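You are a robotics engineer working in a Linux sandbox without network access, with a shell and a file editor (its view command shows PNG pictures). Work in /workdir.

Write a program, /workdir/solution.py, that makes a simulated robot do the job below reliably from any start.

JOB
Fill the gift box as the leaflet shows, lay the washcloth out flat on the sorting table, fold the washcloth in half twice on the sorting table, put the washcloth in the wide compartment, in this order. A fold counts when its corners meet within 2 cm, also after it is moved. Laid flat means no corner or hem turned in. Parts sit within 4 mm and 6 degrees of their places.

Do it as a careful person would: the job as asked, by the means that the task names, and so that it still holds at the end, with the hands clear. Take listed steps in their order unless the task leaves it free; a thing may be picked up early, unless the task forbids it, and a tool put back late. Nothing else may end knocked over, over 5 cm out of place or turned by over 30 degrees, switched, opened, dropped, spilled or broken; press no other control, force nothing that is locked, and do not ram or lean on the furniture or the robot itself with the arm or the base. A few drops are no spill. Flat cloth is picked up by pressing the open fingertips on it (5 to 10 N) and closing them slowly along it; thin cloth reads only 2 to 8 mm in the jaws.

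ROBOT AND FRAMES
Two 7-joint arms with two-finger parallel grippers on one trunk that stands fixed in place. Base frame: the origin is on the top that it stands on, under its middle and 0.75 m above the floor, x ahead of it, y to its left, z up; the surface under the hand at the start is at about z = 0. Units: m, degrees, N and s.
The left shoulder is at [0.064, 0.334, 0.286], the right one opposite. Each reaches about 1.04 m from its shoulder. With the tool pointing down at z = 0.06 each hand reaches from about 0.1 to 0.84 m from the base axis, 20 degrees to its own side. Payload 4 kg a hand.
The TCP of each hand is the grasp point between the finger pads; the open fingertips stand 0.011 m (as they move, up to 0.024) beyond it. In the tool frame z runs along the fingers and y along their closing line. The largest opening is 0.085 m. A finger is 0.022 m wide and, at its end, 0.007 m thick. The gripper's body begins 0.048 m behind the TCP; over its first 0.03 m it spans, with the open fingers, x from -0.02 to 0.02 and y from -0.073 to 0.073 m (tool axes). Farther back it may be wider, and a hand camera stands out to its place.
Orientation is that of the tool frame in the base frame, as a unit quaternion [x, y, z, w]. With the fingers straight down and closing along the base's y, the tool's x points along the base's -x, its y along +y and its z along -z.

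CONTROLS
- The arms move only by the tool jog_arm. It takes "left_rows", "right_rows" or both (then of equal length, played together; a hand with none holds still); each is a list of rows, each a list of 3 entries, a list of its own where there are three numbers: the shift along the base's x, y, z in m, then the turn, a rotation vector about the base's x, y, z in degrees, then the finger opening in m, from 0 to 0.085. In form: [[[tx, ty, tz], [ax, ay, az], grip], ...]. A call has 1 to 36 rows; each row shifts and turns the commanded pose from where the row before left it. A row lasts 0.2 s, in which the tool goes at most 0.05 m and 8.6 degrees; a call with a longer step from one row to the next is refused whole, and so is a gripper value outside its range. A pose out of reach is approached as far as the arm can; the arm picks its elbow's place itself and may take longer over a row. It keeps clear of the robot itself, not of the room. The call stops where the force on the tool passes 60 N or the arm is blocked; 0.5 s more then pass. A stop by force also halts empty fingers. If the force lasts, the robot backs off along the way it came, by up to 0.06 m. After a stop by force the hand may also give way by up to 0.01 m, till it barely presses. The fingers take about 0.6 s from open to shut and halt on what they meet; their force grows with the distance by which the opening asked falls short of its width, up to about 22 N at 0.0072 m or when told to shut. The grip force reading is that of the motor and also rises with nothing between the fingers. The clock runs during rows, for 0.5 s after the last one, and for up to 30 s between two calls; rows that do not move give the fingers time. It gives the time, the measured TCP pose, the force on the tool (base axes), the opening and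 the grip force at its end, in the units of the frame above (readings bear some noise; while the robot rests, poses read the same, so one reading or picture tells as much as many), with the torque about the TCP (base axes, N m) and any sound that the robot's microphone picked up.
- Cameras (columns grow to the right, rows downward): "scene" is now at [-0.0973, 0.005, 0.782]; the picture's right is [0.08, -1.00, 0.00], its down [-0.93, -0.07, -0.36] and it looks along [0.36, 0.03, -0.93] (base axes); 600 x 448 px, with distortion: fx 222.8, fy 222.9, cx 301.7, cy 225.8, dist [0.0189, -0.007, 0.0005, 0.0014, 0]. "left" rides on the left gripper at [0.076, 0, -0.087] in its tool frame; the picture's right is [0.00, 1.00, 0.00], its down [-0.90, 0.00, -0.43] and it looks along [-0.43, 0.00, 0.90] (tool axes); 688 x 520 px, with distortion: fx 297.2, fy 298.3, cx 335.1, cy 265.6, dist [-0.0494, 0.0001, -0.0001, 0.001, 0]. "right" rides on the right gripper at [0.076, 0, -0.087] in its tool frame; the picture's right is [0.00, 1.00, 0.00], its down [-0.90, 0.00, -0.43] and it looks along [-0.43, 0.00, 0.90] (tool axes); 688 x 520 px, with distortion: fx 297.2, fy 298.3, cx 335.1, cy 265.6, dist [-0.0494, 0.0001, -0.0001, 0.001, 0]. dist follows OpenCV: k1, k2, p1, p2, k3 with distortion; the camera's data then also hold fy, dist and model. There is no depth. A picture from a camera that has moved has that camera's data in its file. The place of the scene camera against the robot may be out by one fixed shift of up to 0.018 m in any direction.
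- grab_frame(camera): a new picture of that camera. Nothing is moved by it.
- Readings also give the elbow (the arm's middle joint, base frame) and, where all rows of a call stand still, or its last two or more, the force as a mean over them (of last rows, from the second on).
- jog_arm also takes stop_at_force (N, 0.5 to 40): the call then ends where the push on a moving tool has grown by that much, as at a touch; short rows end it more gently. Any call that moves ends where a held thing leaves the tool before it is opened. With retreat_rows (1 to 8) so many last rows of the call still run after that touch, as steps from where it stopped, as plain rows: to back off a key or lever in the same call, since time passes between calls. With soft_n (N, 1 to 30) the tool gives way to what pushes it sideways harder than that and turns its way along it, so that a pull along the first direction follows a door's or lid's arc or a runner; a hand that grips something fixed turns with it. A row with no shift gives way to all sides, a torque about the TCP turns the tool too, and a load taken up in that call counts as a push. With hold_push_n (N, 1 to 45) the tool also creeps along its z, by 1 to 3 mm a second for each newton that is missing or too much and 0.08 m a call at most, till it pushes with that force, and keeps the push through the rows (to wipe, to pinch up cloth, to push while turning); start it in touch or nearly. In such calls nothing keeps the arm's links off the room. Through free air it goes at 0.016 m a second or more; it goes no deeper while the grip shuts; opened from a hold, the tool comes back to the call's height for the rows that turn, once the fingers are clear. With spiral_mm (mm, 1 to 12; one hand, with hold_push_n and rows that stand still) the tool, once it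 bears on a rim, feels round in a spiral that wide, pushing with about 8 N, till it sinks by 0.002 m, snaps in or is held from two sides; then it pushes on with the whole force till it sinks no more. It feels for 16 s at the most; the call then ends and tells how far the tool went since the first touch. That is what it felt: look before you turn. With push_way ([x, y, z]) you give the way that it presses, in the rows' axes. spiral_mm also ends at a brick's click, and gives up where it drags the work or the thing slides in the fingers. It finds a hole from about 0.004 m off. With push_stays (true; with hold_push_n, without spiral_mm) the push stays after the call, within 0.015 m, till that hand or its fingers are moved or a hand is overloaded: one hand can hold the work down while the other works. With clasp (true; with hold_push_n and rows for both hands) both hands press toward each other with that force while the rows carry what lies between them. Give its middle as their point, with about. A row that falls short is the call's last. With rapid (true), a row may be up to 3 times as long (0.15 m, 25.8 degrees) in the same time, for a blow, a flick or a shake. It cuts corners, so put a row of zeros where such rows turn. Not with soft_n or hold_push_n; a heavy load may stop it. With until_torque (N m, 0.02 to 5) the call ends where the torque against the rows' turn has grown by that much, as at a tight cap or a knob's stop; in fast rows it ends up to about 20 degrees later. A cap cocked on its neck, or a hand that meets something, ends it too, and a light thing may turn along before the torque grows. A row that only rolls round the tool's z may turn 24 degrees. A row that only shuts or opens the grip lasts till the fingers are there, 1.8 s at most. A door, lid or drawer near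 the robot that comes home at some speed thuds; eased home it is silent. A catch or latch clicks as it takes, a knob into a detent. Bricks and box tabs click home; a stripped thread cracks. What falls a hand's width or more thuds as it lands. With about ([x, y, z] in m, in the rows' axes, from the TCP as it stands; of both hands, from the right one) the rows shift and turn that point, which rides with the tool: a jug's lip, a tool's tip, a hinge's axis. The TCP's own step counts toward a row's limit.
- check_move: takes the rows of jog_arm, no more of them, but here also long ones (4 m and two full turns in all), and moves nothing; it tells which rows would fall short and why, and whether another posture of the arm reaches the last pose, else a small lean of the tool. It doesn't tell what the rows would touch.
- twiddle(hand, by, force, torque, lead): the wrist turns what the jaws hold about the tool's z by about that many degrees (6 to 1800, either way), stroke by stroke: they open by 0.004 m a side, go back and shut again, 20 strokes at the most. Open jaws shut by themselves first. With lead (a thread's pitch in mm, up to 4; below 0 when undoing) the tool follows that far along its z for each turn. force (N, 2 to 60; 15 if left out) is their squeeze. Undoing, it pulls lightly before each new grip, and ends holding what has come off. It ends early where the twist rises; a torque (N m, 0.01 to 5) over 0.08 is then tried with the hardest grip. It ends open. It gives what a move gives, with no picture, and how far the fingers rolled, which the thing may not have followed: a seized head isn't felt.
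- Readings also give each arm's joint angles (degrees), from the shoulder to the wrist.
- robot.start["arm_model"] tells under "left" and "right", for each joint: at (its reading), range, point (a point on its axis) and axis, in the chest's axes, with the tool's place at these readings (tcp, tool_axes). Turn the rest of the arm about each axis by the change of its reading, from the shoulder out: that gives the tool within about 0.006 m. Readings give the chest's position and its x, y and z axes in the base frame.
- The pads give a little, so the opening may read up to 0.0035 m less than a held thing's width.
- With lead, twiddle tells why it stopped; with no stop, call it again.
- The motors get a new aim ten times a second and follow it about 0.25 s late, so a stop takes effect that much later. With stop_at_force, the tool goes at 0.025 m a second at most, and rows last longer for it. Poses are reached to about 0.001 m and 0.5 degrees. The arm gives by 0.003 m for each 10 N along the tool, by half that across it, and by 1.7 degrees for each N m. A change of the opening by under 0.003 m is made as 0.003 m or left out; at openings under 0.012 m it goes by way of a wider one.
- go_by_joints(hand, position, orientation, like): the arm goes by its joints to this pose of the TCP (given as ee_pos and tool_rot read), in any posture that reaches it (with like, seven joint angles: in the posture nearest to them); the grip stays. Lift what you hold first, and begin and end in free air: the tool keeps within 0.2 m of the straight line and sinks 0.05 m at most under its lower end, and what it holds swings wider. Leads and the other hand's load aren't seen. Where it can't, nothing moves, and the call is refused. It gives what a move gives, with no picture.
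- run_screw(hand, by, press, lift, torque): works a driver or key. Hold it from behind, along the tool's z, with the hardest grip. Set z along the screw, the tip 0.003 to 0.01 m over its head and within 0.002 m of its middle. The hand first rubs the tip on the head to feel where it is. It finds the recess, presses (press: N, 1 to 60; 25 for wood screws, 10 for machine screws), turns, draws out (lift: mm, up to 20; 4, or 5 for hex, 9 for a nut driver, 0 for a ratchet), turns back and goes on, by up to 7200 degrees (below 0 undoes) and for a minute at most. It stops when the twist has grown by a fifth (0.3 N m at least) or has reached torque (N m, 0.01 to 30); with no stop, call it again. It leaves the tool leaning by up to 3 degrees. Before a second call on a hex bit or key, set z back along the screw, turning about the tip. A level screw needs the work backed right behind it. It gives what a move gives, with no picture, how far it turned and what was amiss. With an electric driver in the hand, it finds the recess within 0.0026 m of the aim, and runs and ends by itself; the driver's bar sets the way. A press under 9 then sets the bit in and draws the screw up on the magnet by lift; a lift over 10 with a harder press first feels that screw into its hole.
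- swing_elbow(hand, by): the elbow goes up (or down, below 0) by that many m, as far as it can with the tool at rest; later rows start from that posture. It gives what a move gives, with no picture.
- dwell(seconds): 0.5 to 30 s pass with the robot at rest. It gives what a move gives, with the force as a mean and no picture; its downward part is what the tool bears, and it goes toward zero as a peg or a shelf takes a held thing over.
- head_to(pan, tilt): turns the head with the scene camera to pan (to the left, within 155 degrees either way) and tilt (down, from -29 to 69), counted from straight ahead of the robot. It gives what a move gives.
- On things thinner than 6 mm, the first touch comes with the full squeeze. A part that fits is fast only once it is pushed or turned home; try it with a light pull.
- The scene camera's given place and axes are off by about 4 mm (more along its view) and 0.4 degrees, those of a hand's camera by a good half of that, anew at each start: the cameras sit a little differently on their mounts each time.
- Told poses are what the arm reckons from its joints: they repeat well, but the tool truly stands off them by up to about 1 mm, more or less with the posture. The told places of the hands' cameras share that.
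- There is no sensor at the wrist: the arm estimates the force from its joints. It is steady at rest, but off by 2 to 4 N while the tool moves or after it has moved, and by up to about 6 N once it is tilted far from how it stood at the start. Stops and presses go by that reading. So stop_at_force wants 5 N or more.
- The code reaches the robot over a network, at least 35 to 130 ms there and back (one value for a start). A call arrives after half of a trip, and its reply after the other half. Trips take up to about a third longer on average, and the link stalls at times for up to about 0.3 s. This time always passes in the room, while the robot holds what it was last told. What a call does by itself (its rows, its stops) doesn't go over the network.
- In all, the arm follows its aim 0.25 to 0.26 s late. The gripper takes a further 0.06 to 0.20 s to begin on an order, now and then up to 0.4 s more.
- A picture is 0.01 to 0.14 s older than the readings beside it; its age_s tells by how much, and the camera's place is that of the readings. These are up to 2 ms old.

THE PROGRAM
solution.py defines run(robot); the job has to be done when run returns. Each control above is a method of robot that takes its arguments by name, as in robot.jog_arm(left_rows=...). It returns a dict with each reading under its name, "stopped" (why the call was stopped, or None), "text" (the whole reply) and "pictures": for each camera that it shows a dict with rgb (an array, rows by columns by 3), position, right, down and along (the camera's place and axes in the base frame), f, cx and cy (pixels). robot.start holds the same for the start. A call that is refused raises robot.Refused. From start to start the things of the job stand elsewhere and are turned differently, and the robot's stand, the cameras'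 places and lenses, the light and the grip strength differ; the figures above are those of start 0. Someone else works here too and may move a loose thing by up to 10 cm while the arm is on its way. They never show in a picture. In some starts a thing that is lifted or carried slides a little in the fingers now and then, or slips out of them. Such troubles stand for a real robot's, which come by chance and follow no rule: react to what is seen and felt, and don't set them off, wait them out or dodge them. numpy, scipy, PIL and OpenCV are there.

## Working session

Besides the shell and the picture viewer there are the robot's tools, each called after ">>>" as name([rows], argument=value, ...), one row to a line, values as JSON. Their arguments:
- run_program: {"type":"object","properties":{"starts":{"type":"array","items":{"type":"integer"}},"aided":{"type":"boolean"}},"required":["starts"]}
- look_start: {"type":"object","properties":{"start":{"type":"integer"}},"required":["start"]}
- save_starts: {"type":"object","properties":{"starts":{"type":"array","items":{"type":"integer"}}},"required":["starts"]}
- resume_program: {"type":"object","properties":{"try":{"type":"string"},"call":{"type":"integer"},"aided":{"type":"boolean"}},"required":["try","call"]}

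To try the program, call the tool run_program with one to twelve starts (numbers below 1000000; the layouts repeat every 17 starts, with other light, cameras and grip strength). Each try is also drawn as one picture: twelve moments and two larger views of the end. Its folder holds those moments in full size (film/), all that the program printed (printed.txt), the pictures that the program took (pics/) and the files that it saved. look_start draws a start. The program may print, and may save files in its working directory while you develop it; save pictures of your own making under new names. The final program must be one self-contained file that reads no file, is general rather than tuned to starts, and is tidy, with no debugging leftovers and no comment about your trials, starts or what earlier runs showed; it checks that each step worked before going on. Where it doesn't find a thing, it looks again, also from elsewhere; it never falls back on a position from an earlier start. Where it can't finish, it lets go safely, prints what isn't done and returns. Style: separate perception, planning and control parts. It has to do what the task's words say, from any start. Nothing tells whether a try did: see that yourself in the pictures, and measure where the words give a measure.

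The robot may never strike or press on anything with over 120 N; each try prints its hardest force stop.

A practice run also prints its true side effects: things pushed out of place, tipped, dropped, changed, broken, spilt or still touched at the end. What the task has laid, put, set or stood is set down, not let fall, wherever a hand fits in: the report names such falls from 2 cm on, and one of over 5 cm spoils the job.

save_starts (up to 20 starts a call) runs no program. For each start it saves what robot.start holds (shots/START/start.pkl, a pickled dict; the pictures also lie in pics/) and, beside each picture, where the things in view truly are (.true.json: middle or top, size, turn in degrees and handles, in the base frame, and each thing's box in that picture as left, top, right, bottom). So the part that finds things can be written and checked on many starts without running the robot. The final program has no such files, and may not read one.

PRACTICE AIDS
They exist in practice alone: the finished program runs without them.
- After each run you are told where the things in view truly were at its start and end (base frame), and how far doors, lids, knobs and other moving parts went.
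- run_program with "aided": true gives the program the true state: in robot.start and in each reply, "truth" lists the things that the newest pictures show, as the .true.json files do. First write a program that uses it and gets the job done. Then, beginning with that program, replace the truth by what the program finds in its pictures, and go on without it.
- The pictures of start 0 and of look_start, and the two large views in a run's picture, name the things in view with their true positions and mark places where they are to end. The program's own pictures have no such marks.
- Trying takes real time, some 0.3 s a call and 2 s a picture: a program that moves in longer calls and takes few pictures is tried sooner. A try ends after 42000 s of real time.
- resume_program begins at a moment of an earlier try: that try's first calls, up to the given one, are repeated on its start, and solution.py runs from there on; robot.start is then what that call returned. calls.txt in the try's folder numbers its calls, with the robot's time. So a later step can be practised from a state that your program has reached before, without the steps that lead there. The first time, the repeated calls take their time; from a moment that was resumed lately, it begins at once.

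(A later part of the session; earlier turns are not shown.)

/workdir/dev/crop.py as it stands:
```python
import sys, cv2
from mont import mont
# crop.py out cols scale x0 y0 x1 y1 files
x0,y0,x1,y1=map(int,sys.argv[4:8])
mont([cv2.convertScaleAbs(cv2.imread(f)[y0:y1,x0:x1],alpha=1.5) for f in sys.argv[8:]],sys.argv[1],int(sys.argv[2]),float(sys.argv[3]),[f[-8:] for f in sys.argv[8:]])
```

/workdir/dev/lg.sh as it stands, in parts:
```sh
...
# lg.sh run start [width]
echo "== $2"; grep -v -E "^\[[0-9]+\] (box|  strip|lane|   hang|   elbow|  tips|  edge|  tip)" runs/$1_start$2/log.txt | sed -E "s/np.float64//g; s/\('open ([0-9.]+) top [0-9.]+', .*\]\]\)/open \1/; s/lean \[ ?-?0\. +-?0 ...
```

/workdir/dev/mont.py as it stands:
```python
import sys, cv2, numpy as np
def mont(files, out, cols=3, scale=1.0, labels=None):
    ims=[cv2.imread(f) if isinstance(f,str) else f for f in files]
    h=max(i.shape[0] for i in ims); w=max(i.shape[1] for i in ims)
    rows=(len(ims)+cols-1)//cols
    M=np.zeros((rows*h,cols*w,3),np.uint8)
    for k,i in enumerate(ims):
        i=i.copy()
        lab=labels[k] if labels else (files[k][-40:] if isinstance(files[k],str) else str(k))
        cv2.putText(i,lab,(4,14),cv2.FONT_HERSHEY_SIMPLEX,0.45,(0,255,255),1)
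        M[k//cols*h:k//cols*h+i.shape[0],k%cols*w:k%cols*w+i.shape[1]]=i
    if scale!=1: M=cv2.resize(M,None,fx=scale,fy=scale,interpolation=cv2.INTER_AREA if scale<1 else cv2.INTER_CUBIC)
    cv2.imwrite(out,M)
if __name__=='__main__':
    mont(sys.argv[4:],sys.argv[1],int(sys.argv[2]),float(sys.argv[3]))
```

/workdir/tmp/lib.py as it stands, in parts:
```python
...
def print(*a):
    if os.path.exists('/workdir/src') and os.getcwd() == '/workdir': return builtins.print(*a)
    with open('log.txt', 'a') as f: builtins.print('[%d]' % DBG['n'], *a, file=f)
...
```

```bash
cd /workdir && ls -t tmp/*.py | head -40 | tr '\n' ' '; echo; for f in r11 r12 r13 r8 r9 r10; do echo "#### $f"; cat tmp/$f.py 2>/dev/null | cut -c1-230; done; ls runs | tail -60 | tr '\n' ' '
```

```text
tmp/r14.py tmp/r13.py tmp/lib.py tmp/crop.py tmp/r12.py tmp/lay17.py tmp/final.py tmp/ed.py tmp/s3.py tmp/s2.py tmp/d_view_old.py tmp/s1.py tmp/r11.py tmp/r5.py tmp/t.py tmp/reg2.py tmp/reg1.py tmp/fit_arms.py tmp/r10.py tmp/r7.py tmp/r9.py tmp/r8.py tmp/head.py tmp/r6.py tmp/r4.py tmp/f2.py tmp/r3.py tmp/r2.py tmp/r1.py tmp/f1.py tmp/e11.py tmp/e10.py tmp/e9.py tmp/t2.py tmp/e.py tmp/t6.py tmp/t5.py tmp/e8.py tmp/e7.py tmp/e6.py 
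#### r11

def plan_stow2(room, pad, sides, V):
    box = room.box
    if V.get('edge', 'N') == 'N':
        pad, sides = Frame(pad.origin, pad.yaw + 90), sides[::-1]
    turn = wrap(box.yaw - pad.yaw)
    def way(pinch, aside):
        start, lean, v = pinch.pose(0.0).tip, unit(box.yaw) * -V.get('lean', 8), WIDE_MIDDLE + aside + V.get('dv', 0)
        marks = [(start + unit(pad.yaw) * along + UP * z, pinch.yaw, pinch.lean)
                 for along, z in ((0.0, 0.05), (0.0, 0.11), (0.0, 0.17))]
        marks += [(box.at(u, v, z), pinch.yaw + turn, lean) for u, z in V.get('path', (
            (-0.09, 0.165), (-0.06, 0.15), (-0.045, 0.125), (-0.01, 0.09), (0.013, 0.05),
            (0.024, 0.027), (0.036, 0.022)))]
        poses = [plan_pose(room, "right", *mark, margin=-1) for mark in marks]
        return poses if all(poses) else None
    aside = V.get('aside', 0.035)
    d = V.get('d', 0.035)
    pinch = plan_pinch(room, "right", pad.at(sides[0] / 2, aside), pad.yaw + 180,
                       lambda pinch: way(pinch, aside), V.get('lean', 8), (0,), depth=d, opening=d + 0.014, height=0.05)
    print(pinch)
    poses = way(pinch, aside)
    end = poses[-1]
    undo = Pinch(end.tip + unit(box.yaw) * pinch.depth, box.yaw + 180, end.yaw, end.lean, pinch.depth)
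    release = [undo.pose(opening, end.tip[2] + 0.1 * opening) for opening in (0.02, 0.028, 0.028)]
    return pinch, poses, release + [release[-1].raised(0.03), release[-1].raised(0.09)], turn

def rel(turn=0):
    C = np.array([ab(c) for c in true_corners()])[DBG['order']]; C[:, :2] -= C[0, :2]
    c, s = math.cos(math.radians(-turn)), math.sin(math.radians(-turn))
    C[:, :2] = C[:, :2] @ np.array([[c, s], [-s, c]])
    return fold_report()[0], (C * 1000).round().astype(int).tolist()

def run(robot):
    V = variant(eval(open('/workdir/tmp/jobs').read()))
    arms, room, w = setup_from(robot, V['run'], V.get('upto', 10 ** 6))
    if V.get('room'): arms, room, w = setup_from(robot, V['room'])
    try:
        outline = w.survey("left", w.strip.at(0.035, 0.065), 0.26, TWO_FOLDS)
        order_by_height(); print('table', rel())
        w.park("left")
        pinch, poses, release, turn = plan_stow2(room, *cloth_frame(outline, w.strip.yaw), V)
        w.pinch("right", pinch, corner=False, z=TWO_FOLDS)
        arms.go("right", *poses[:3], step=0.02)
        arms.go("right", *poses[3:6], step=0.02)
        arms.go("right", *poses[6:], step=0.012)
        arms.go("right", *release)
        outline = find_cloth(w.view_compartment(), room, 0.024); log_outline(arms, "right", outline)
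        print('STOWED', rel(turn), np.round(room.box.to_local(true_corners()).mean(0), 3).tolist())
        box = room.box
        local = box.to_local(outline.points)[:, :2] * (1, -1)
        near = np.linalg.norm(local - local[local.sum(1).argmin()], axis=1) < 0.035
        stack = (local[near].min(0) + (0.009, 0.005)) * (1, -1)
        print('stack', stack.round(3), np.round(cloth_frame(outline, box.yaw)[1], 3))
        def at(place, z): return wound("right", Pose.from_tip(box.at(place[0] + 0.055, place[1] - 0.05, BOX_FLOOR + z), box.yaw + 180, grip=0.03))
        w.travel("right", at(stack, 0.06))
        for over in V.get('overs', (0.005,)):
            home = np.array([BOX_WALL - BOX_HALF[0] - over, stack[1]])
            arms.go("right", at(stack, 0.013), step=0.012)
            arms.go("right", at(home, 0.013), at(home, 0.013), step=0.006)
            arms.go("right", at(home, 0.03), at(home, 0.09), step=0.012)
            stack = home
            outline = find_cloth(w.view_compartment(), room, 0.024); log_outline(arms, "right", outline)
            print('TUCKED', over, rel(turn), np.round(room.box.to_local(true_corners()).mean(0), 3).tolist(), np.round(cloth_frame(outline, box.yaw)[1], 3))
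    except Exception:
        import traceback; print('CRASH', traceback.format_exc()[-400:])
    print('end', arms.reading['t'])
#### r12

def run(robot):
    run = variant(eval(open('/workdir/tmp/jobs').read()))
    arms, room, w = setup_from(robot, run)
    try:
        w.give_up_hold()
        w.park("right")
        outline = w.survey("left", w.spread.origin)
        print("survey", ab(outline.centre), outline.area, room.over_box(outline.centre), true_cloth())
        if room.over_box(outline.centre):
            w.fetch(outline)
        w.park("right")
        outline = w.survey("left", w.spread.origin)
        print("survey", ab(outline.centre), outline.area, room.over_box(outline.centre), true_cloth())
    except Exception:
        import traceback; print('CRASH', traceback.format_exc()[-600:])
    print('end', arms.reading['t'])
#### r13

def rel(turn=0):
    C = np.array([ab(c) for c in true_corners()])[DBG['order']]; C[:, :2] -= C[0, :2]
    c, s = math.cos(math.radians(-turn)), math.sin(math.radians(-turn))
    C[:, :2] = C[:, :2] @ np.array([[c, s], [-s, c]])
    return fold_report()[0][12:] + ' ' + str((C * 1000).round().astype(int).tolist()).replace(' ', '')

def ridge(w, V, outline):
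    arms, room = w.arms, w.room
    pad, sides = cloth_frame(outline, w.strip.yaw)
    def rep(t): arms.look(hand); print(t, rel(), "z %.4f op %.4f" % (arms.pose(hand).tip[2], arms.opening(hand)))
    centre, o = pad.at(V['du'] - sides[0] / 2, V['dv'] - sides[1] / 2), V['o']
    yaw = pad.yaw + V.get('th', 0) + 270
    hand = V.get('hand', 'left')
    if hand == 'left': yaw -= 180
    lean = unit(pad.yaw + V.get('lw', -90)) * V.get('lean', 0)
    def at(p, z, o): return wound(hand, Pose.from_tip(at_height(p, z), yaw, lean, grip=o))
    w.travel(hand, at(centre, 0.06, o))
    arms.go(hand, at(centre, 0.03, o), step=0.015)
    arms.probe({hand: at(centre, -0.005, o)})
    arms.press(hand, [at(centre, 0, x) for x in (*np.linspace(o, 0.3 * o, 6), 0, 0)], 8.0)
    rep(" pinched")
    arms.go(hand, at(centre, 0.04, 0), at(centre, 0.13, 0), step=0.02)
    rep(" up")
    if V.get('box'):
        box = room.box; yaw += wrap(box.yaw - pad.yaw)
        end = box.at(V['du'] - sides[0] / 2 + V.get('bu', 0), WIDE_MIDDLE + V['dv'] - sides[1] / 2); way, floor = unit(box.yaw + V.get('from', 0)), BOX_FLOOR
    else:
        end, way, floor = centre, unit(pad.yaw + V.get('from', 0)), 0
    path = [at(end + way * d, floor + z, 0) for d, z in V.get('path', ((0.05, 0.13), (0.05, 0.075), (0.02, 0.04), (0.0, 0.015)))]
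    arms.go(hand, path[0], step=0.03); arms.go(hand, *path[1:], step=0.012)
    rep(" down")
    zs = V.get('z', 0.009)
    arms.go(hand, at(end, floor + zs, 0), *[at(end, floor + zs, x) for x in np.linspace(0.02, o * V.get('un', 0.9), 6)], step=0.006)
    arms.go(hand, at(end, floor + 0.03, o * V.get('un', 0.9)), at(end, floor + 0.09, o * V.get('un', 0.9)), step=0.012)
    v = w.look_at(hand, at_height(end, 0), 0.25, [room.box.yaw + t for t in (90, 180, 270)])
    outline = find_cloth(v, room, floor + 0.014); log_outline(arms, hand, outline)
    print('RESULT', rel(), np.round(cloth_frame(outline, w.strip.yaw)[1], 3))
    return outline

def run(robot):
    run, Vs = variant(eval(open('/workdir/tmp/jobs').read()))
    arms, room, w = setup_from(robot, run)
    try:
        w.park("right")
        outline = w.survey("left", w.strip.at(0.035, 0.065), 0.26, TWO_FOLDS)
        order_by_height(); print('table', rel())
        for V in Vs:
            print(V); outline = ridge(w, V, outline)
    except Exception:
        import traceback; print('CRASH', traceback.format_exc()[-400:])
    print('end', arms.reading['t'])
#### r8

def cycle(w, V):
    arms, room = w.arms, w.room
    o = w.survey("left", w.strip.at(0.05, 0.065), 0.26, 0.015)
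    if 'order' not in DBG: order_by_height()
    pad, sides = cloth_frame(o, w.strip.yaw); hand = "left"
    def rep(t): arms.look(hand); print(t, gaps().split("top")[1][6:], "z %.4f op %.4f" % (arms.pose(hand).tip[2], arms.opening(hand)))
    print("table", gaps().split("xy")[1])
    su, sv = V["at"]; inward = pad.yaw + bearing((-su, -sv)); point = pad.at(su * sides[0] / 2, sv * sides[1] / 2) + unit(pad.yaw + 90) * V.get("aside", 0)
    L = (0.187 if su and sv else 0.137) - V["d"]
    pinch = plan_pinch(room, hand, point, inward, None, V["lean"], (0,), depth=V["d"], opening=V["d"] + V.get("gap", 0.012), height=0.05)
    pinch = w.pinch(hand, pinch, corner=False); rep("pinched")
    start = arms.pose(hand).tip
    def at(along, z): return plan_pose(room, hand, at_height(start, z) + unit(inward) * along, pinch.yaw, pinch.lean, margin=0.004)
    arms.go(hand, at(0.005, 0.05), at(0.04, 0.11), at(0.1, L + 0.05)); rep("up")
    c = V.get("pull", 0.015)
    arms.go(hand, at(L + c - 0.01, L + 0.05), at(L + c - 0.015, L + 0.02), *[at(L + c - (L + c * t / 90) * math.sin(math.radians(t)), start[2] + L * math.cos(math.radians(t))) for t in (15, 30, 45, 60, 75, 90)], step=0.015)
    rep("down")
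    ps = [pinch.pose(o, start[2] + 0.002 + 0.1 * o) for o in (0.02, 0.03, 0.04, 0.04)]
    arms.go(hand, *ps, ps[-1].raised(0.03), ps[-1].raised(0.09))

def run(robot):
    run, Vs = variant(eval(open('/workdir/tmp/jobs').read()))
    arms, room, w = setup_from(robot, run)
    try:
        w.park("right")
        for V in Vs: cycle(w, V)
        w.survey("left", w.strip.at(0.05, 0.065), 0.26, 0.015); print("table", gaps().split("xy")[1])
    except Exception:
        import traceback; print('CRASH', traceback.format_exc()[-300:])
#### r9

def tuck(w, V):
    arms, room, box = w.arms, w.room, w.room.box
    for over in V["overs"]:
        arms.look("right"); C = box.to_local(true_corners()); m = C.mean(0)
        goal = np.array([-0.086 - over, -0.0325 - over, 0])
        def at(p, z): return wound("right", Pose.from_tip(box.at(p[0] + V["inset"], p[1] + V["inset"], BOX_FLOOR + z), box.yaw + V["yaw"], grip=V["grip"]))
        print("room", round(room.clearance(at(goal, V["z"]), inside=True), 3), "from", np.round(m, 3))
        w.travel("right", at(m, 0.06)); arms.go("right", at(m, V["z"]), step=0.012); F = arms.force("right")
        arms.go("right", at(goal, V["z"]), at(goal, V["z"]), step=0.006); arms.look("right")
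        print("pushed", over, gaps().split("xy")[1], F, arms.force("right"))
        arms.go("right", at(goal, 0.03), at(goal, 0.09), step=0.012)
        w.look_at("right", box.at(0, WIDE_MIDDLE), 0.25, (45, 135, 225))
        print("free", gaps().split("xy")[1], np.round(box.to_local(true_corners()[DBG["order"][0]]), 3).tolist(), ab(DBG["truth"]["gift box"][0]["centre"]))

def run(robot):
    run, V = variant(eval(open('/workdir/tmp/jobs').read()))
    arms, room, w = setup_from(robot, run)
    try:
        w.park("right"); o = w.survey("left", w.strip.at(0.05, 0.065), 0.26, 0.02); order_by_height()
        w.stow(o); tuck(w, V)
    except Exception:
        import traceback; print('CRASH', traceback.format_exc()[-300:])
#### r10

def run(robot):
    arms, room = Arms(robot), Room()
    Survey(arms, room).rise()
    arms.move({"left": [Pose(P(0.2, 0.2, 0.36), 45)], "right": [Pose(P(0.45, 0.05, 0.36), 135)]})
    arms.move({"left": [Pose(P(0.1, 0.08, 0.27), 45)], "right": [Pose(P(0.38, 0.1, 0.27), 135)]})
    for h in HANDS: arms.raise_elbow(h)
    print(arms.reading["left_joint angles"], arms.reading["right_joint angles"])
    rng = np.random.default_rng(1); out = []
    def rnd(hand, lo, hi):
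        while True:
            a, b, z, yaw, way, size = rng.uniform([*lo, 0, 0], [*hi, 360, 25])
            p = Pose.from_tip(P(a, b, z if rng.random() < 0.5 else 0.02), yaw, unit(way) * size)
            if in_reach(hand, p): return p
    for k in range(700):
        goal = {"left": rnd("left", (0.04, -0.17, 0.02, -40), (0.25, 0.12, 0.35, 150)), "right": rnd("right", (0.22, -0.12, 0.02, 60), (0.42, 0.14, 0.33, 220))}
        steps = {h: [arms.pose(h).blend(goal[h], s) for s in np.linspace(0, 1, 25)] for h in HANDS}
        text = robot.check_move(**{h + "_rows": arms._rows(steps[h]) for h in HANDS})["text"]
        out.append(({h: [(p.p, p.yaw, p.lean, p.grip) for p in steps[h]] for h in HANDS}, text))
    pickle.dump(out, open("pairs.pkl", "wb"))
    print(arms.reading["t"])
065_start121 065_start122 065_start123 065_start124 065_start125 065_start126 065_start127 065_start128 065_start129 065_start130 065_start131 065_start132 066_start125 067_start125 068_start130 069_start130 070_start130 071_start130 072_start125 073_start125 074_start130 075_start125 076_start125 077_start125 078_start130 079_start130 080_start125 081_start130 082_start0 083_start127 084_start127 085_start127 086_start127 087_start125 088_start130 089_start127 090_start125 091_start130 092_start127 093_start125 094_start130 095_start125 096_start136 096_start137 096_start138 096_start139 096_start140 096_start141 096_start143 096_start145 096_start146 096_start148 096_start150 096_start151 097_start151 098_start151 099_start151 100_start151 101_start151 102_start141 
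```

```bash
cd /workdir && cat tmp/crop.py; for s in 136 138 139 140 141 143 148 150 151; do echo "== $s"; grep -E "FOLD|INBOX" runs/096_start$s/log.txt | sed -E 's/np.float64//g' | cut -c1-230; done
```

```text
import sys,cv2,numpy as np,pickle
exec(open('/workdir/dev/data.py').read())
def crop(run,n,half=130,scale=1.9):
    v=seen(run,n); C=np.array(v.T['washcloth'][0]['own_corners']); c=v.project(np.array(v.T['washcloth'][0]['centre'])).astype(int)
    im=cv2.copyMakeBorder(v.rgb[:,:,::-1],half,half,half,half,0)[c[1]:c[1]+2*half,c[0]:c[0]+2*half]
    g=cv2.createCLAHE(3.0,(3,3)).apply(np.ascontiguousarray(im[...,2]))
    im=cv2.resize(cv2.cvtColor(g,cv2.COLOR_GRAY2BGR),None,fx=scale,fy=scale,interpolation=cv2.INTER_CUBIC)
    for k,col in zip(np.argsort(C[:,2]),((255,0,0),(0,255,0),(0,255,255),(0,0,255))):
        cv2.circle(im,tuple(((v.project(C[k])-c+half)*scale).astype(int).tolist()),3,col,-1)
    cv2.putText(im,'%s %d'%(run[-3:],n),(5,15),0,0.5,(0,255,255),1); return im
if __name__=='__main__':
    ims=[crop(a.split(':')[0],int(a.split(':')[1])) for a in sys.argv[2:]]; k=int(sys.argv[1])
    ims+=[ims[0]*0]*(-len(ims)%k)
    cv2.imwrite('/workdir/tmp/m.jpg',np.vstack([np.hstack(ims[i:i+k]) for i in range(0,len(ims),k)]))
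== 136
[73]   FOLD rect [0.2778 0.1358] area 0.0356 gap3d 0.016 xy 0.008 top 0.020 W [2, -3, 19] E [-7, -3, 17]
[76]   FOLD rect [0.1436 0.1369] area 0.0185 gap3d 0.025 xy 0.015 top 0.037 [[0, 0, 4], [0, -5, 10], [-9, -12, 10], [6, -9, 26]]
[79]   INBOX gap3d 0.026 xy 0.015 top 0.046 [[0, 0, 14], [-1, 0, 21], [-8, 4, 23], [-7, -11, 36]] [-0.065, 0.123, 0.024] [-0.066  0.128] [0.138 0.145] area 0.0187
[80]   INBOX gap3d 0.027 xy 0.016 top 0.047 [[0, 0, 14], [0, 1, 20], [0, 5, 25], [-2, -11, 39]] [-0.081, 0.122, 0.024] [-0.084  0.131] [0.139 0.149] area 0.0187
== 138
[95]   FOLD rect [0.276  0.1338] area 0.0356 gap3d 0.020 xy 0.016 top 0.020 W [-7, -3, 9] E [-15, -5, 15]
[98]   FOLD rect [0.1393 0.1351] area 0.0178 gap3d 0.025 xy 0.012 top 0.036 [[0, 0, 3], [-7, -3, 7], [-7, -10, 15], [4, -7, 27]]
[101]   INBOX gap3d 0.025 xy 0.015 top 0.047 [[0, 0, 13], [0, 8, 17], [-5, 5, 27], [2, -7, 37]] [-0.06, 0.128, 0.024] [-0.061  0.13 ] [0.137 0.143] area 0.0184
[102]   INBOX gap3d 0.039 xy 0.017 top 0.049 [[0, 0, 12], [0, 6, 17], [-2, 3, 27], [2, -11, 49]] [-0.081, 0.126, 0.026] [-0.083  0.134] [0.137 0.148] area 0.0183
== 139
[95]   FOLD rect [0.2761 0.1326] area 0.0350 gap3d 0.014 xy 0.007 top 0.022 W [-2, 4, 16] E [-7, -2, 10]
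[96]   FOLD rect [0.2755 0.1326] area 0.0350 gap3d 0.013 xy 0.008 top 0.022 W [-2, 3, 16] E [-7, -3, 10]
[99]   FOLD rect [0.139  0.1336] area 0.0177 gap3d 0.023 xy 0.016 top 0.043 [[0, 0, 3], [-4, 2, 11], [-4, -7, 19], [9, -7, 23]]
[102]   INBOX gap3d 0.029 xy 0.022 top 0.050 [[0, 0, 13], [16, -14, 20], [10, -5, 28], [6, -21, 32]] [-0.059, 0.118, 0.023] [-0.058  0.121] [0.142 0.136] area 0.0180
[103]   INBOX gap3d 0.043 xy 0.023 top 0.056 [[0, 0, 15], [2, -15, 32], [1, -7, 42], [0, -23, 51]] [-0.082, 0.117, 0.035] [-0.087  0.126] [0.137 0.143] area 0.0178
== 140
[123]   FOLD rect [0.2764 0.1323] area 0.0348 gap3d 0.020 xy 0.006 top 0.023 W [4, 4, 23] E [-6, 1, 11]
[126]   FOLD rect [0.1338 0.1347] area 0.0172 gap3d 0.025 xy 0.016 top 0.040 [[0, 0, 3], [-1, 0, 14], [3, -5, 20], [13, -7, 23]]
[129]   INBOX gap3d 0.022 xy 0.013 top 0.050 [[0, 0, 13], [0, 4, 22], [-4, 5, 30], [-7, -7, 33]] [-0.057, 0.12, 0.024] [-0.057  0.125] [0.141 0.143] area 0.0186
[130]   INBOX gap3d 0.025 xy 0.012 top 0.048 [[0, 0, 13], [0, 4, 25], [0, 5, 31], [-1, -7, 37]] [-0.082, 0.121, 0.026] [-0.084  0.128] [0.141 0.145] area 0.0188
== 141
[73]   FOLD rect [0.2769 0.1341] area 0.0357 gap3d 0.019 xy 0.015 top 0.023 W [0, 0, 22] E [9, 12, 11]
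[76]   FOLD rect [0.1391 0.1323] area 0.0176 gap3d 0.022 xy 0.012 top 0.046 [[0, 0, 3], [-4, -4, 14], [-5, -9, 22], [4, -1, 23]]
[79]   INBOX gap3d 0.030 xy 0.022 top 0.055 [[0, 0, 13], [2, -13, 23], [-1, -6, 31], [-2, -22, 33]] [-0.053, 0.116, 0.025] [-0.049  0.119] [0.141 0.138] area 0.0177
[80]   INBOX gap3d 0.029 xy 0.020 top 0.051 [[0, 0, 13], [1, -12, 24], [1, -3, 31], [-1, -20, 34]] [-0.083, 0.117, 0.026] [-0.081  0.121] [0.138 0.138] area 0.0175
== 143
[79]   FOLD rect [0.2753 0.1326] area 0.0350 gap3d 0.015 xy 0.011 top 0.019 W [-3, 3, 15] E [-11, -2, 13]
[82]   FOLD rect [0.1361 0.1345] area 0.0175 gap3d 0.028 xy 0.015 top 0.038 [[0, 0, 5], [-4, 2, 10], [-2, -5, 16], [11, -1, 31]]
[85]   INBOX gap3d 0.028 xy 0.022 top 0.047 [[0, 0, 16], [19, 11, 18], [10, 11, 24], [10, -3, 40]] [-0.057, 0.128, 0.024] [-0.058  0.13 ] [0.139 0.148] area 0.0190
[86]   INBOX gap3d 0.040 xy 0.016 top 0.055 [[0, 0, 16], [10, 11, 23], [2, 10, 31], [6, -5, 55]] [-0.079, 0.125, 0.031] [-0.088  0.131] [0.14  0.148] area 0.0188
== 148
[103]   FOLD rect [0.2764 0.1356] area 0.0361 gap3d 0.025 xy 0.011 top 0.027 W [8, 3, 27] E [-11, -3, 10]
[106]   FOLD rect [0.1421 0.1331] area 0.0179 gap3d 0.033 xy 0.012 top 0.040 [[0, 0, 3], [4, 5, 21], [-3, -5, 35], [7, -5, 35]]
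[109]   INBOX gap3d 0.026 xy 0.018 top 0.051 [[0, 0, 13], [12, -1, 24], [7, 7, 32], [3, -11, 36]] [-0.058, 0.115, 0.026] [-0.054  0.123] [0.137 0.147] area 0.0188
[110]   INBOX gap3d 0.033 xy 0.019 top 0.049 [[0, 0, 13], [5, -3, 29], [1, 5, 38], [-1, -14, 43]] [-0.082, 0.114, 0.031] [-0.085  0.125] [0.137 0.149] area 0.0190
== 150
[102]   FOLD rect [0.2743 0.1332] area 0.0347 gap3d 0.014 xy 0.007 top 0.018 W [-1, -3, 8] E [-7, 0, 15]
[105]   FOLD rect [0.1377 0.1377] area 0.0179 gap3d 0.029 xy 0.016 top 0.036 [[0, 0, 3], [-1, -3, 8], [-5, -10, 14], [10, -12, 28]]
[108]   INBOX gap3d 0.029 xy 0.019 top 0.042 [[0, 0, 13], [10, 14, 14], [-2, 18, 19], [-6, 4, 36]] [-0.061, 0.124, 0.02] [-0.066  0.127] [0.14  0.147] area 0.0191
[109]   INBOX gap3d 0.027 xy 0.016 top 0.048 [[0, 0, 13], [7, 14, 15], [-1, 16, 21], [-1, 3, 38]] [-0.08, 0.124, 0.022] [-0.084  0.132] [0.137 0.146] area 0.0182
== 151
[73]   FOLD rect [0.2769 0.1338] area 0.0352 gap3d 0.021 xy 0.010 top 0.021 W [-2, 2, 13] E [-10, -2, 21]
[74]   FOLD rect [0.2768 0.1338] area 0.0351 gap3d 0.020 xy 0.009 top 0.021 W [-1, 1, 13] E [-8, -3, 21]
[77]   FOLD rect [0.1393 0.1362] area 0.0178 gap3d 0.025 xy 0.013 top 0.038 [[0, 0, 4], [-1, 2, 9], [-4, -6, 8], [9, -3, 27]]
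[80]   INBOX gap3d 0.033 xy 0.026 top 0.049 [[0, 0, 14], [1, 1, 19], [-14, -4, 15], [-16, -19, 36]] [-0.055, 0.127, 0.021] [-0.063  0.13 ] [0.145 0.142] area 0.0182
[81]   INBOX gap3d 0.035 xy 0.024 top 0.047 [[0, 0, 17], [0, 3, 24], [-8, -2, 19], [-10, -19, 45]] [-0.076, 0.125, 0.026] [-0.084  0.133] [0.146 0.145] area 0.0186
```

```bash
cd /workdir && python3 tmp/crop.py 3 096_start136:80 096_start138:102 096_start139:103 096_start140:130 096_start141:80 096_start143:86 096_start148:110 096_start150:109 096_start151:81 && python3 -c "
import cv2; im=cv2.imread('tmp/m.jpg'); print(im.shape)"
```

```text
(1482, 1482, 3)
```

View /workdir/tmp/m.jpg

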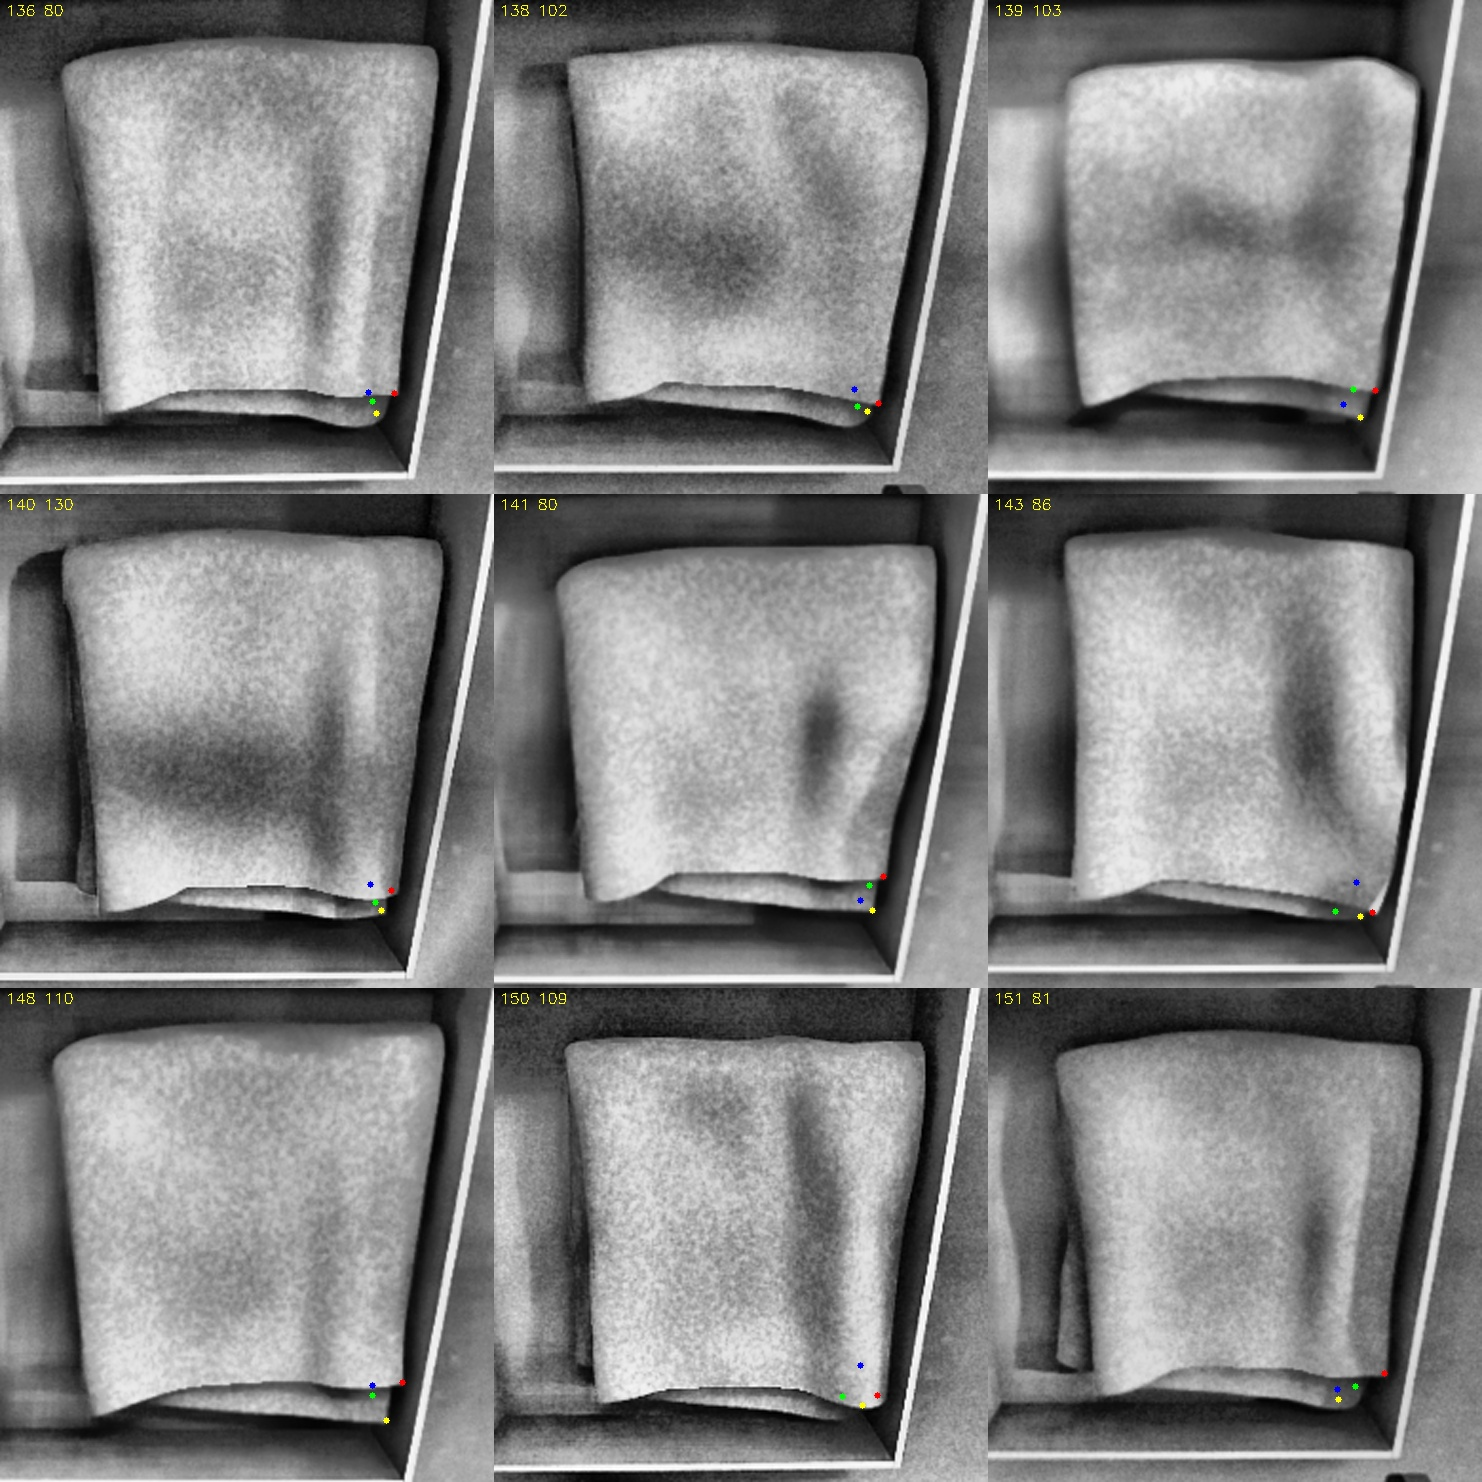

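```bash
cd /workdir && grep -v -E "box \(|elbow|trim|lid \(|end off" runs/096_start145/log.txt | sed -E 's/np.float64//g' | cut -c1-190 | sed -n '1,200p' | grep -n -E "needs|truth|jar t|strip t|Not" | head -40; grep -E "needs|truth|jar t|strip t|Not" runs/096_start146/log.txt | cut -c1-190 | head -20; grep -E "needs|truth" runs/096_start1{36,38,39,40,41,43,48,50,51}/log.txt | cut -c1-190
```

```text
2:[8] long strip t 37.9
10:[12] short strip t 68.3
18:[16] short strip t 98.1
26:[20] pink jar t 130.8
32:[25] yellow jar t 157.3
40:[32] The yellow jar needs another try: it does not stand in its place
41:[33]    truth [([0.523, -0.127, 0.044], 191.0, 0)]
47:[38] green jar t 215.1
53:[43] purple jar t 242.1
58:[48] The purple jar needs another try: it is not in the fingers
59:[49]    truth [([0.495, -0.187, 0.071], 12.0, 81)]
62:[56] The purple jar needs another try: the purple jar is not in sight
63:[57]    truth [([0.495, -0.187, 0.071], 12.0, 81)]
69:[67] The purple jar needs another try: the purple jar is not in sight
70:[68]    truth [([0.495, -0.187, 0.071], 12.0, 81)]
76:[79] The purple jar needs another try: the purple jar is not in sight
77:[80]    truth [([0.495, -0.187, 0.071], 12.0, 81)]
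83:[90] The purple jar needs another try: the purple jar is not in sight
84:[91]    truth [([0.495, -0.187, 0.071], 12.0, 81)]
[8] long strip t 36.2
[10] The long strip needs another try: stopped in row 5 (right hand): the held thing left the tool; the commanded pose is now the measured one
[11]    truth [([0.703, 0.041, 0.02], -1.0, 77)]
[23] The long strip needs another try: the long strip is not in sight
[24]    truth [([0.703, 0.041, 0.02], -1.0, 77)]
[36] The long strip needs another try: the long strip is not in sight
[37]    truth [([0.703, 0.041, 0.02], -1.0, 77)]
[44] short strip t 212.8
[48] short strip t 261.1
[56] The short strip needs another try: the short strip is not in sight
[57]    truth [([0.501, -0.148, 0.03], -90.0, 0), ([0.554, -0.15, 0.03], 1.0, 0)]
[65] The short strip needs another try: the short strip is not in sight
[66]    truth [([0.501, -0.148, 0.03], -90.0, 0), ([0.554, -0.15, 0.03], 1.0, 0)]
[69] The short strip needs another try: it is not in the fingers
[70]    truth [([0.501, -0.148, 0.03], -90.0, 0), ([0.554, -0.15, 0.03], 1.0, 0)]
[76] The short strip needs another try: the short strip is not in sight
[77]    truth [([0.501, -0.148, 0.03], -90.0, 0), ([0.554, -0.15, 0.03], 1.0, 0)]
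[85] The short strip needs another try: the short strip is not in sight
[86]    truth [([0.501, -0.148, 0.03], -90.0, 0), ([0.554, -0.15, 0.03], 1.0, 0)]
[86] Not done: fill the gift box; lay the washcloth flat, fold it twice and put it in the box (the short strip is not in the box).
runs/096_start150/log.txt:[37] The green jar needs another try: it does not stand in its place
runs/096_start150/log.txt:[38]    truth [([0.582, -0.124, 0.044], 98.0, 0)]
runs/096_start150/log.txt:[46] The purple jar needs another try: it is not in the fingers
runs/096_start150/log.txt:[47]    truth [([0.693, -0.095, 0.04], -64.0, 0)]
```

```bash
cd /workdir && ls runs | awk -F_ '{print $1}' | sort | uniq -c | awk '$1>3{printf "%s(%s) ",$2,$1}'; echo; grep -l "not in the fingers" runs/*/log.txt runs/*/printed.txt 2>/dev/null; ls runs/096_start145 | grep -v -E "^[vho][0-9]"
```

```text
039(6) 045(10) 046(8) 065(12) 096(12) 
runs/045_start106/log.txt
runs/045_start112/log.txt
runs/096_start145/log.txt
runs/096_start146/log.txt
runs/096_start150/log.txt
calls.txt
film.png
log.txt
printed.txt
solution.py
```

```bash
cd /workdir && for r in 045_start106 045_start112; do grep -E "needs|truth|Not done" runs/$r/log.txt | cut -c1-170 | head -8; done; ls runs | grep -E "^04[456]" | tr '\n' ' '; grep -h -E "left the tool" runs/0[4-9]*/log.txt | cut -c1-100 | sort | uniq -c | head; grep -l -E "slipped out|left the tool" runs/0[4-9]*/log.txt | tr '\n' ' '; python3 dev/mont.py tmp/m.jpg 2 1.0 runs/096_start145/v048.png runs/096_start145/v050.png runs/096_start146/v011.png runs/096_start146/v012.png
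```

```text
[39]    truth [([0.381, -0.641, 0.04], -56.0, 0, [0.006, 0.073])]
[58]    truth [([0.261, -0.616, 0.04], -39.0, 0, [0.006, 0.073])]
[52]    truth [([0.403, -0.577, 0.04], -106.0, 0, [0.006, 0.073])]
044_start100 044_start101 044_start102 045_start103 045_start104 045_start105 045_start106 045_start107 045_start108 045_start109 045_start110 045_start111 045_start112 046_start113 046_start114 046_start115 046_start116 046_start117 046_start118 046_start119 046_start120       1 [10]    jog right t 54.1 [0.66, -0.019, 0.133] goal [0.527, -0.153, 0.134] yaw 135/135 F [-0.4 -1.4 
      1 [10] The long strip needs another try: stopped in row 5 (right hand): the held thing left the tool; 
      1 [111]    jog left t 1155.7 [0.149, 0.109, 0.067] goal [0.153, 0.14, 0.032] yaw -13/-7 F [ 0.5 -0.6 -
      1 [111]    jog right t 1155.7 [0.391, 0.078, 0.067] goal [0.394, 0.11, 0.032] yaw 88/83 F [ 0.4 -1.1 -
      1 [111] Flattening starts over: stopped in row 17 (right hand): the held thing left the tool; the comm
      1 [12]    jog right t 61.1 [0.74, 0.059, 0.134] goal [0.741, 0.061, 0.134] yaw 135/135 F [-0.4  1.3 -1
      1 [12] RETRY long strip: stopped in row 4 (right hand): the held thing left the tool; the commanded po
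      1 [17]    jog right t 73.7 [0.668, -0.008, 0.142] goal [0.499, -0.125, 0.142] yaw 96/45 F [-1.8  0.1  
      1 [17] The short strip needs another try: stopped in row 6 (right hand): the held thing left the tool;
      1 [18]    jog left t 138.0 [0.141, 0.002, 0.245] goal [0.155, 0.05, 0.314] yaw 2/-21 F [ 0.9  0.1 -1.3
runs/043_start0/log.txt runs/044_start100/log.txt runs/044_start102/log.txt runs/045_start103/log.txt runs/045_start106/log.txt runs/045_start110/log.txt runs/046_start115/log.txt runs/046_start116/log.txt runs/046_start117/log.txt runs/046_start119/log.txt runs/046_start120/log.txt runs/065_start122/log.txt runs/065_start123/log.txt runs/065_start124/log.txt runs/065_start128/log.txt runs/065_start129/log.txt runs/065_start130/log.txt runs/065_start131/log.txt runs/065_start132/log.txt runs/083_start127/log.txt runs/096_start138/log.txt runs/096_start139/log.txt runs/096_start143/log.txt runs/096_start146/log.txt runs/096_start148/log.txt runs/096_start150/log.txt 
```

View /workdir/tmp/m.jpg

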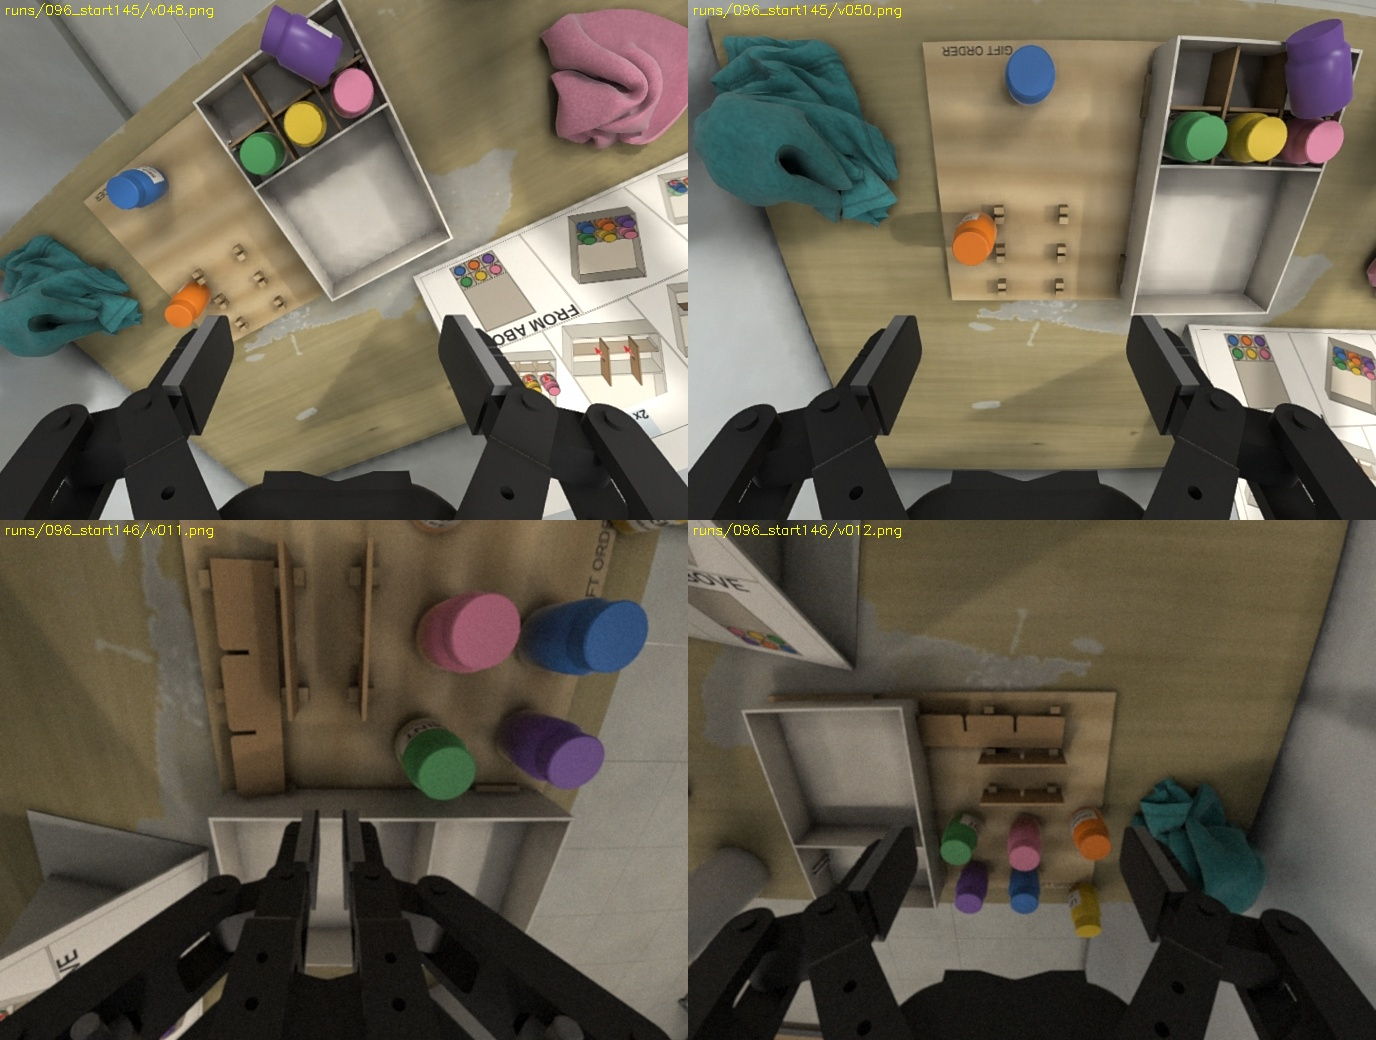

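```bash
cd /workdir && for f in runs/04[0-9]*/log.txt runs/065*/log.txt runs/096*/log.txt; do n=$(grep -c -E "gripped" $f); r=$(grep -E -A1 "(RETRY|needs another try).*(left the tool|not in the fingers|slipped|moved)" $f | grep -v "^--" | sed -E 's/stopped in row [0-9]+ \(right hand\): //; s/; the commanded.*//' | cut -c1-120 | tr '\n' ' ' | cut -c1-420); [ "$n" -gt 0 ] && echo "$(dirname $f | cut -d/ -f2) g=$n $r"; done
```

```text
040_start0 g=4 
043_start0 g=8 
043_start3 g=9 
044_start100 g=9 
044_start101 g=1 
044_start102 g=9 [17] The short strip needs another try: the held thing left the tool [18]    truth [{'name': 'short strip', 'centre': [0.495, -0.551, 0.028], 'size': [0.102, 0.003, 0.04], 'yaw': -45.0, 'ti [33] The short strip needs another try: the held thing left the tool [34]    truth [{'name': 'short strip', 'centre': [0.497, -0.553, 0.028], 'size': [0.102, 0.003, 0.04], 'yaw': -45.0, 'ti 
045_start103 g=9 [25] RETRY short strip: the held thing left the tool [26]    truth [([0.245, -0.462, 0.03], -136.0, 0, [0.01, 0.05]), ([0.486, -0.512, 0.026], -76.0, 0, [0.006, 0.046])] [59] RETRY purple jar: it has been moved [60]    truth [([0.417, -0.585, 0.04], -107.0, 0, [0.006, 0.073])] 
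045_start104 g=9 
045_start105 g=9 
045_start106 g=11 [38] RETRY yellow jar: it is not in the fingers [39]    truth [([0.381, -0.641, 0.04], -56.0, 0, [0.006, 0.073])] [57] RETRY purple jar: the held thing left the tool [58]    truth [([0.261, -0.616, 0.04], -39.0, 0, [0.006, 0.073])] 
045_start107 g=9 
045_start109 g=9 
045_start110 g=10 [12] RETRY long strip: the held thing left the tool [13]    truth [([0.566, -0.481, 0.028], -45.0, 0, [0.008, 0.048])] 
045_start111 g=9 
045_start112 g=10 [51] RETRY purple jar: it is not in the fingers [52]    truth [([0.403, -0.577, 0.04], -106.0, 0, [0.006, 0.073])] 
096_start136 g=9 
096_start137 g=1 
096_start138 g=9 
096_start139 g=9 
096_start140 g=9 
096_start141 g=9 
096_start143 g=9 
096_start145 g=8 [48] The purple jar needs another try: it is not in the fingers [49]    truth [([0.495, -0.187, 0.071], 12.0, 81)] 
096_start146 g=4 [10] The long strip needs another try: the held thing left the tool [11]    truth [([0.703, 0.041, 0.02], -1.0, 77)] [69] The short strip needs another try: it is not in the fingers [70]    truth [([0.501, -0.148, 0.03], -90.0, 0), ([0.554, -0.15, 0.03], 1.0, 0)] 
096_start148 g=9 
096_start150 g=11 [46] The purple jar needs another try: it is not in the fingers [47]    truth [([0.693, -0.095, 0.04], -64.0, 0)] 
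096_start151 g=9 
```

```bash
cd /workdir && sed -E 's/np.float64//g' runs/096_start137/log.txt | cut -c1-200 | head -40; grep -n "" runs/096_start137/calls.txt | sed -n '18,45p' | cut -c1-120
```

```text
[5] box [0.527, -0.066, 0.0] -44.6683115330105 1.0 [ 1.66134435e-04 -4.37970386e-04 -2.06306881e-03 -2.96089883e-05
  1.89399322e-03 -4.65301774e-03]
[8] long strip t 36.8
[9]   rough [0.8, 0.6, 0.0] y-0.3 t0/0.0@45 28
[10]   fine [1.3, 1.2, 0.0] y-0.4 t0/0.0@45 28
[10]   grasp long strip Grasp(along=0.0, depth=0.024, lean=0, width=0.003, wide=0.013600000000000001) yaws 135 135 room 0.0120 0.0163
[10]   gripped 0.0028 [-0.3  1.   0.3]
[11]   box (array([-0.9, -0.2,  0. ]), '0.06', 67)
[11]   above [1.6, 0.4, 0.2] y-0.2 t0/0.2@103 op 0.0028
[11]    trim [-0.6  0.5 -0.3] 0.06 -> [ 0.2 -0.1 -0.1] 0.06
[11]   seat 0.0349 0 0 [-0.4  0.   0.8] True
[11]   seat 0.0282 0 0 [-1.2  1.2 -0.1] True
[11]   seat 0.0248 0 0.001 [-0.1  1.4 -2.2] True
[11]   seat 0.0228 0 -0.001 [-0.5  0.7 -0.8] True
[11]   seat 0.0238 0.001 0 [ 0.6 -1.3  0.2] True
[11]   seat 0.0251 -0.001 0 [-1.5  0.6 -0.3] True
[11]   seat 0.0262 0 0.002 [1.7 2.5 0.7] True
[11]   seat 0.0179 0 -0.002 [-0.5  0.9  0.2] True
[12]   handed back 0.046399972613007906 [0.5, 0.9, 1.6] y0.4 t10/1.1@193 op 0.0028
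[12] The long strip needs another try: it does not go in
[13]    truth [([0.74, 0.087, 0.05], 1.0, 93)]
[14]   rough [-2.2, 22.5, 22.0] y3.7 t93/0.0@45 21
[15]   fine None 19
[16]   fine None 5
[17]   rough [-61.1, 130.1, 22.0] y1.4 t93/0.0@45 16
[18]   fine None 9
[19]   fine None 17
[20]   rough [-2.1, -22.0, 22.0] y-7.5 t93/0.0@45 14
[21]   fine None 16
[22]   fine None 5
[23]   rough [-33.8, 129.3, 22.0] y0.9 t93/0.0@45 20
[24]   fine None 15
[25]   fine None 13
[25] The long strip needs another try: the long strip is not in sight
[26]    truth [([0.74, 0.087, 0.05], 1.0, 93)]
[27]   rough [-2.2, 22.6, 22.0] y3.6 t93/0.0@45 22
[28]   fine None 19
[29]   fine None 6
[30]   rough [-12.8, 82.7, 22.0] y0.6 t93/0.0@45 15
[31]   fine None 14
18:18 33.4 s grab_frame
19:19 36.8 s jog_arm
20:20 42.0 s jog_arm
21:21 42.1 s grab_frame
22:22 44.0 s jog_arm
23:23 44.1 s grab_frame
24:24 47.3 s jog_arm
25:25 48.0 s jog_arm
26:26 49.8 s jog_arm
27:27 51.0 s jog_arm
28:28 52.4 s jog_arm
29:29 55.2 s jog_arm
30:30 55.3 s grab_frame
31:31 56.4 s jog_arm
32:32 58.2 s jog_arm
33:33 59.0 s jog_arm
34:34 60.9 s jog_arm
35:35 63.1 s jog_arm
36:36 64.0 s jog_arm
37:37 66.0 s jog_arm
38:38 67.0 s jog_arm
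39:39 69.2 s jog_arm
40:40 70.1 s jog_arm
41:41 71.7 s jog_arm
42:42 72.7 s jog_arm
43:43 74.3 s jog_arm
44:44 75.3 s jog_arm
45:45 76.9 s jog_arm
```

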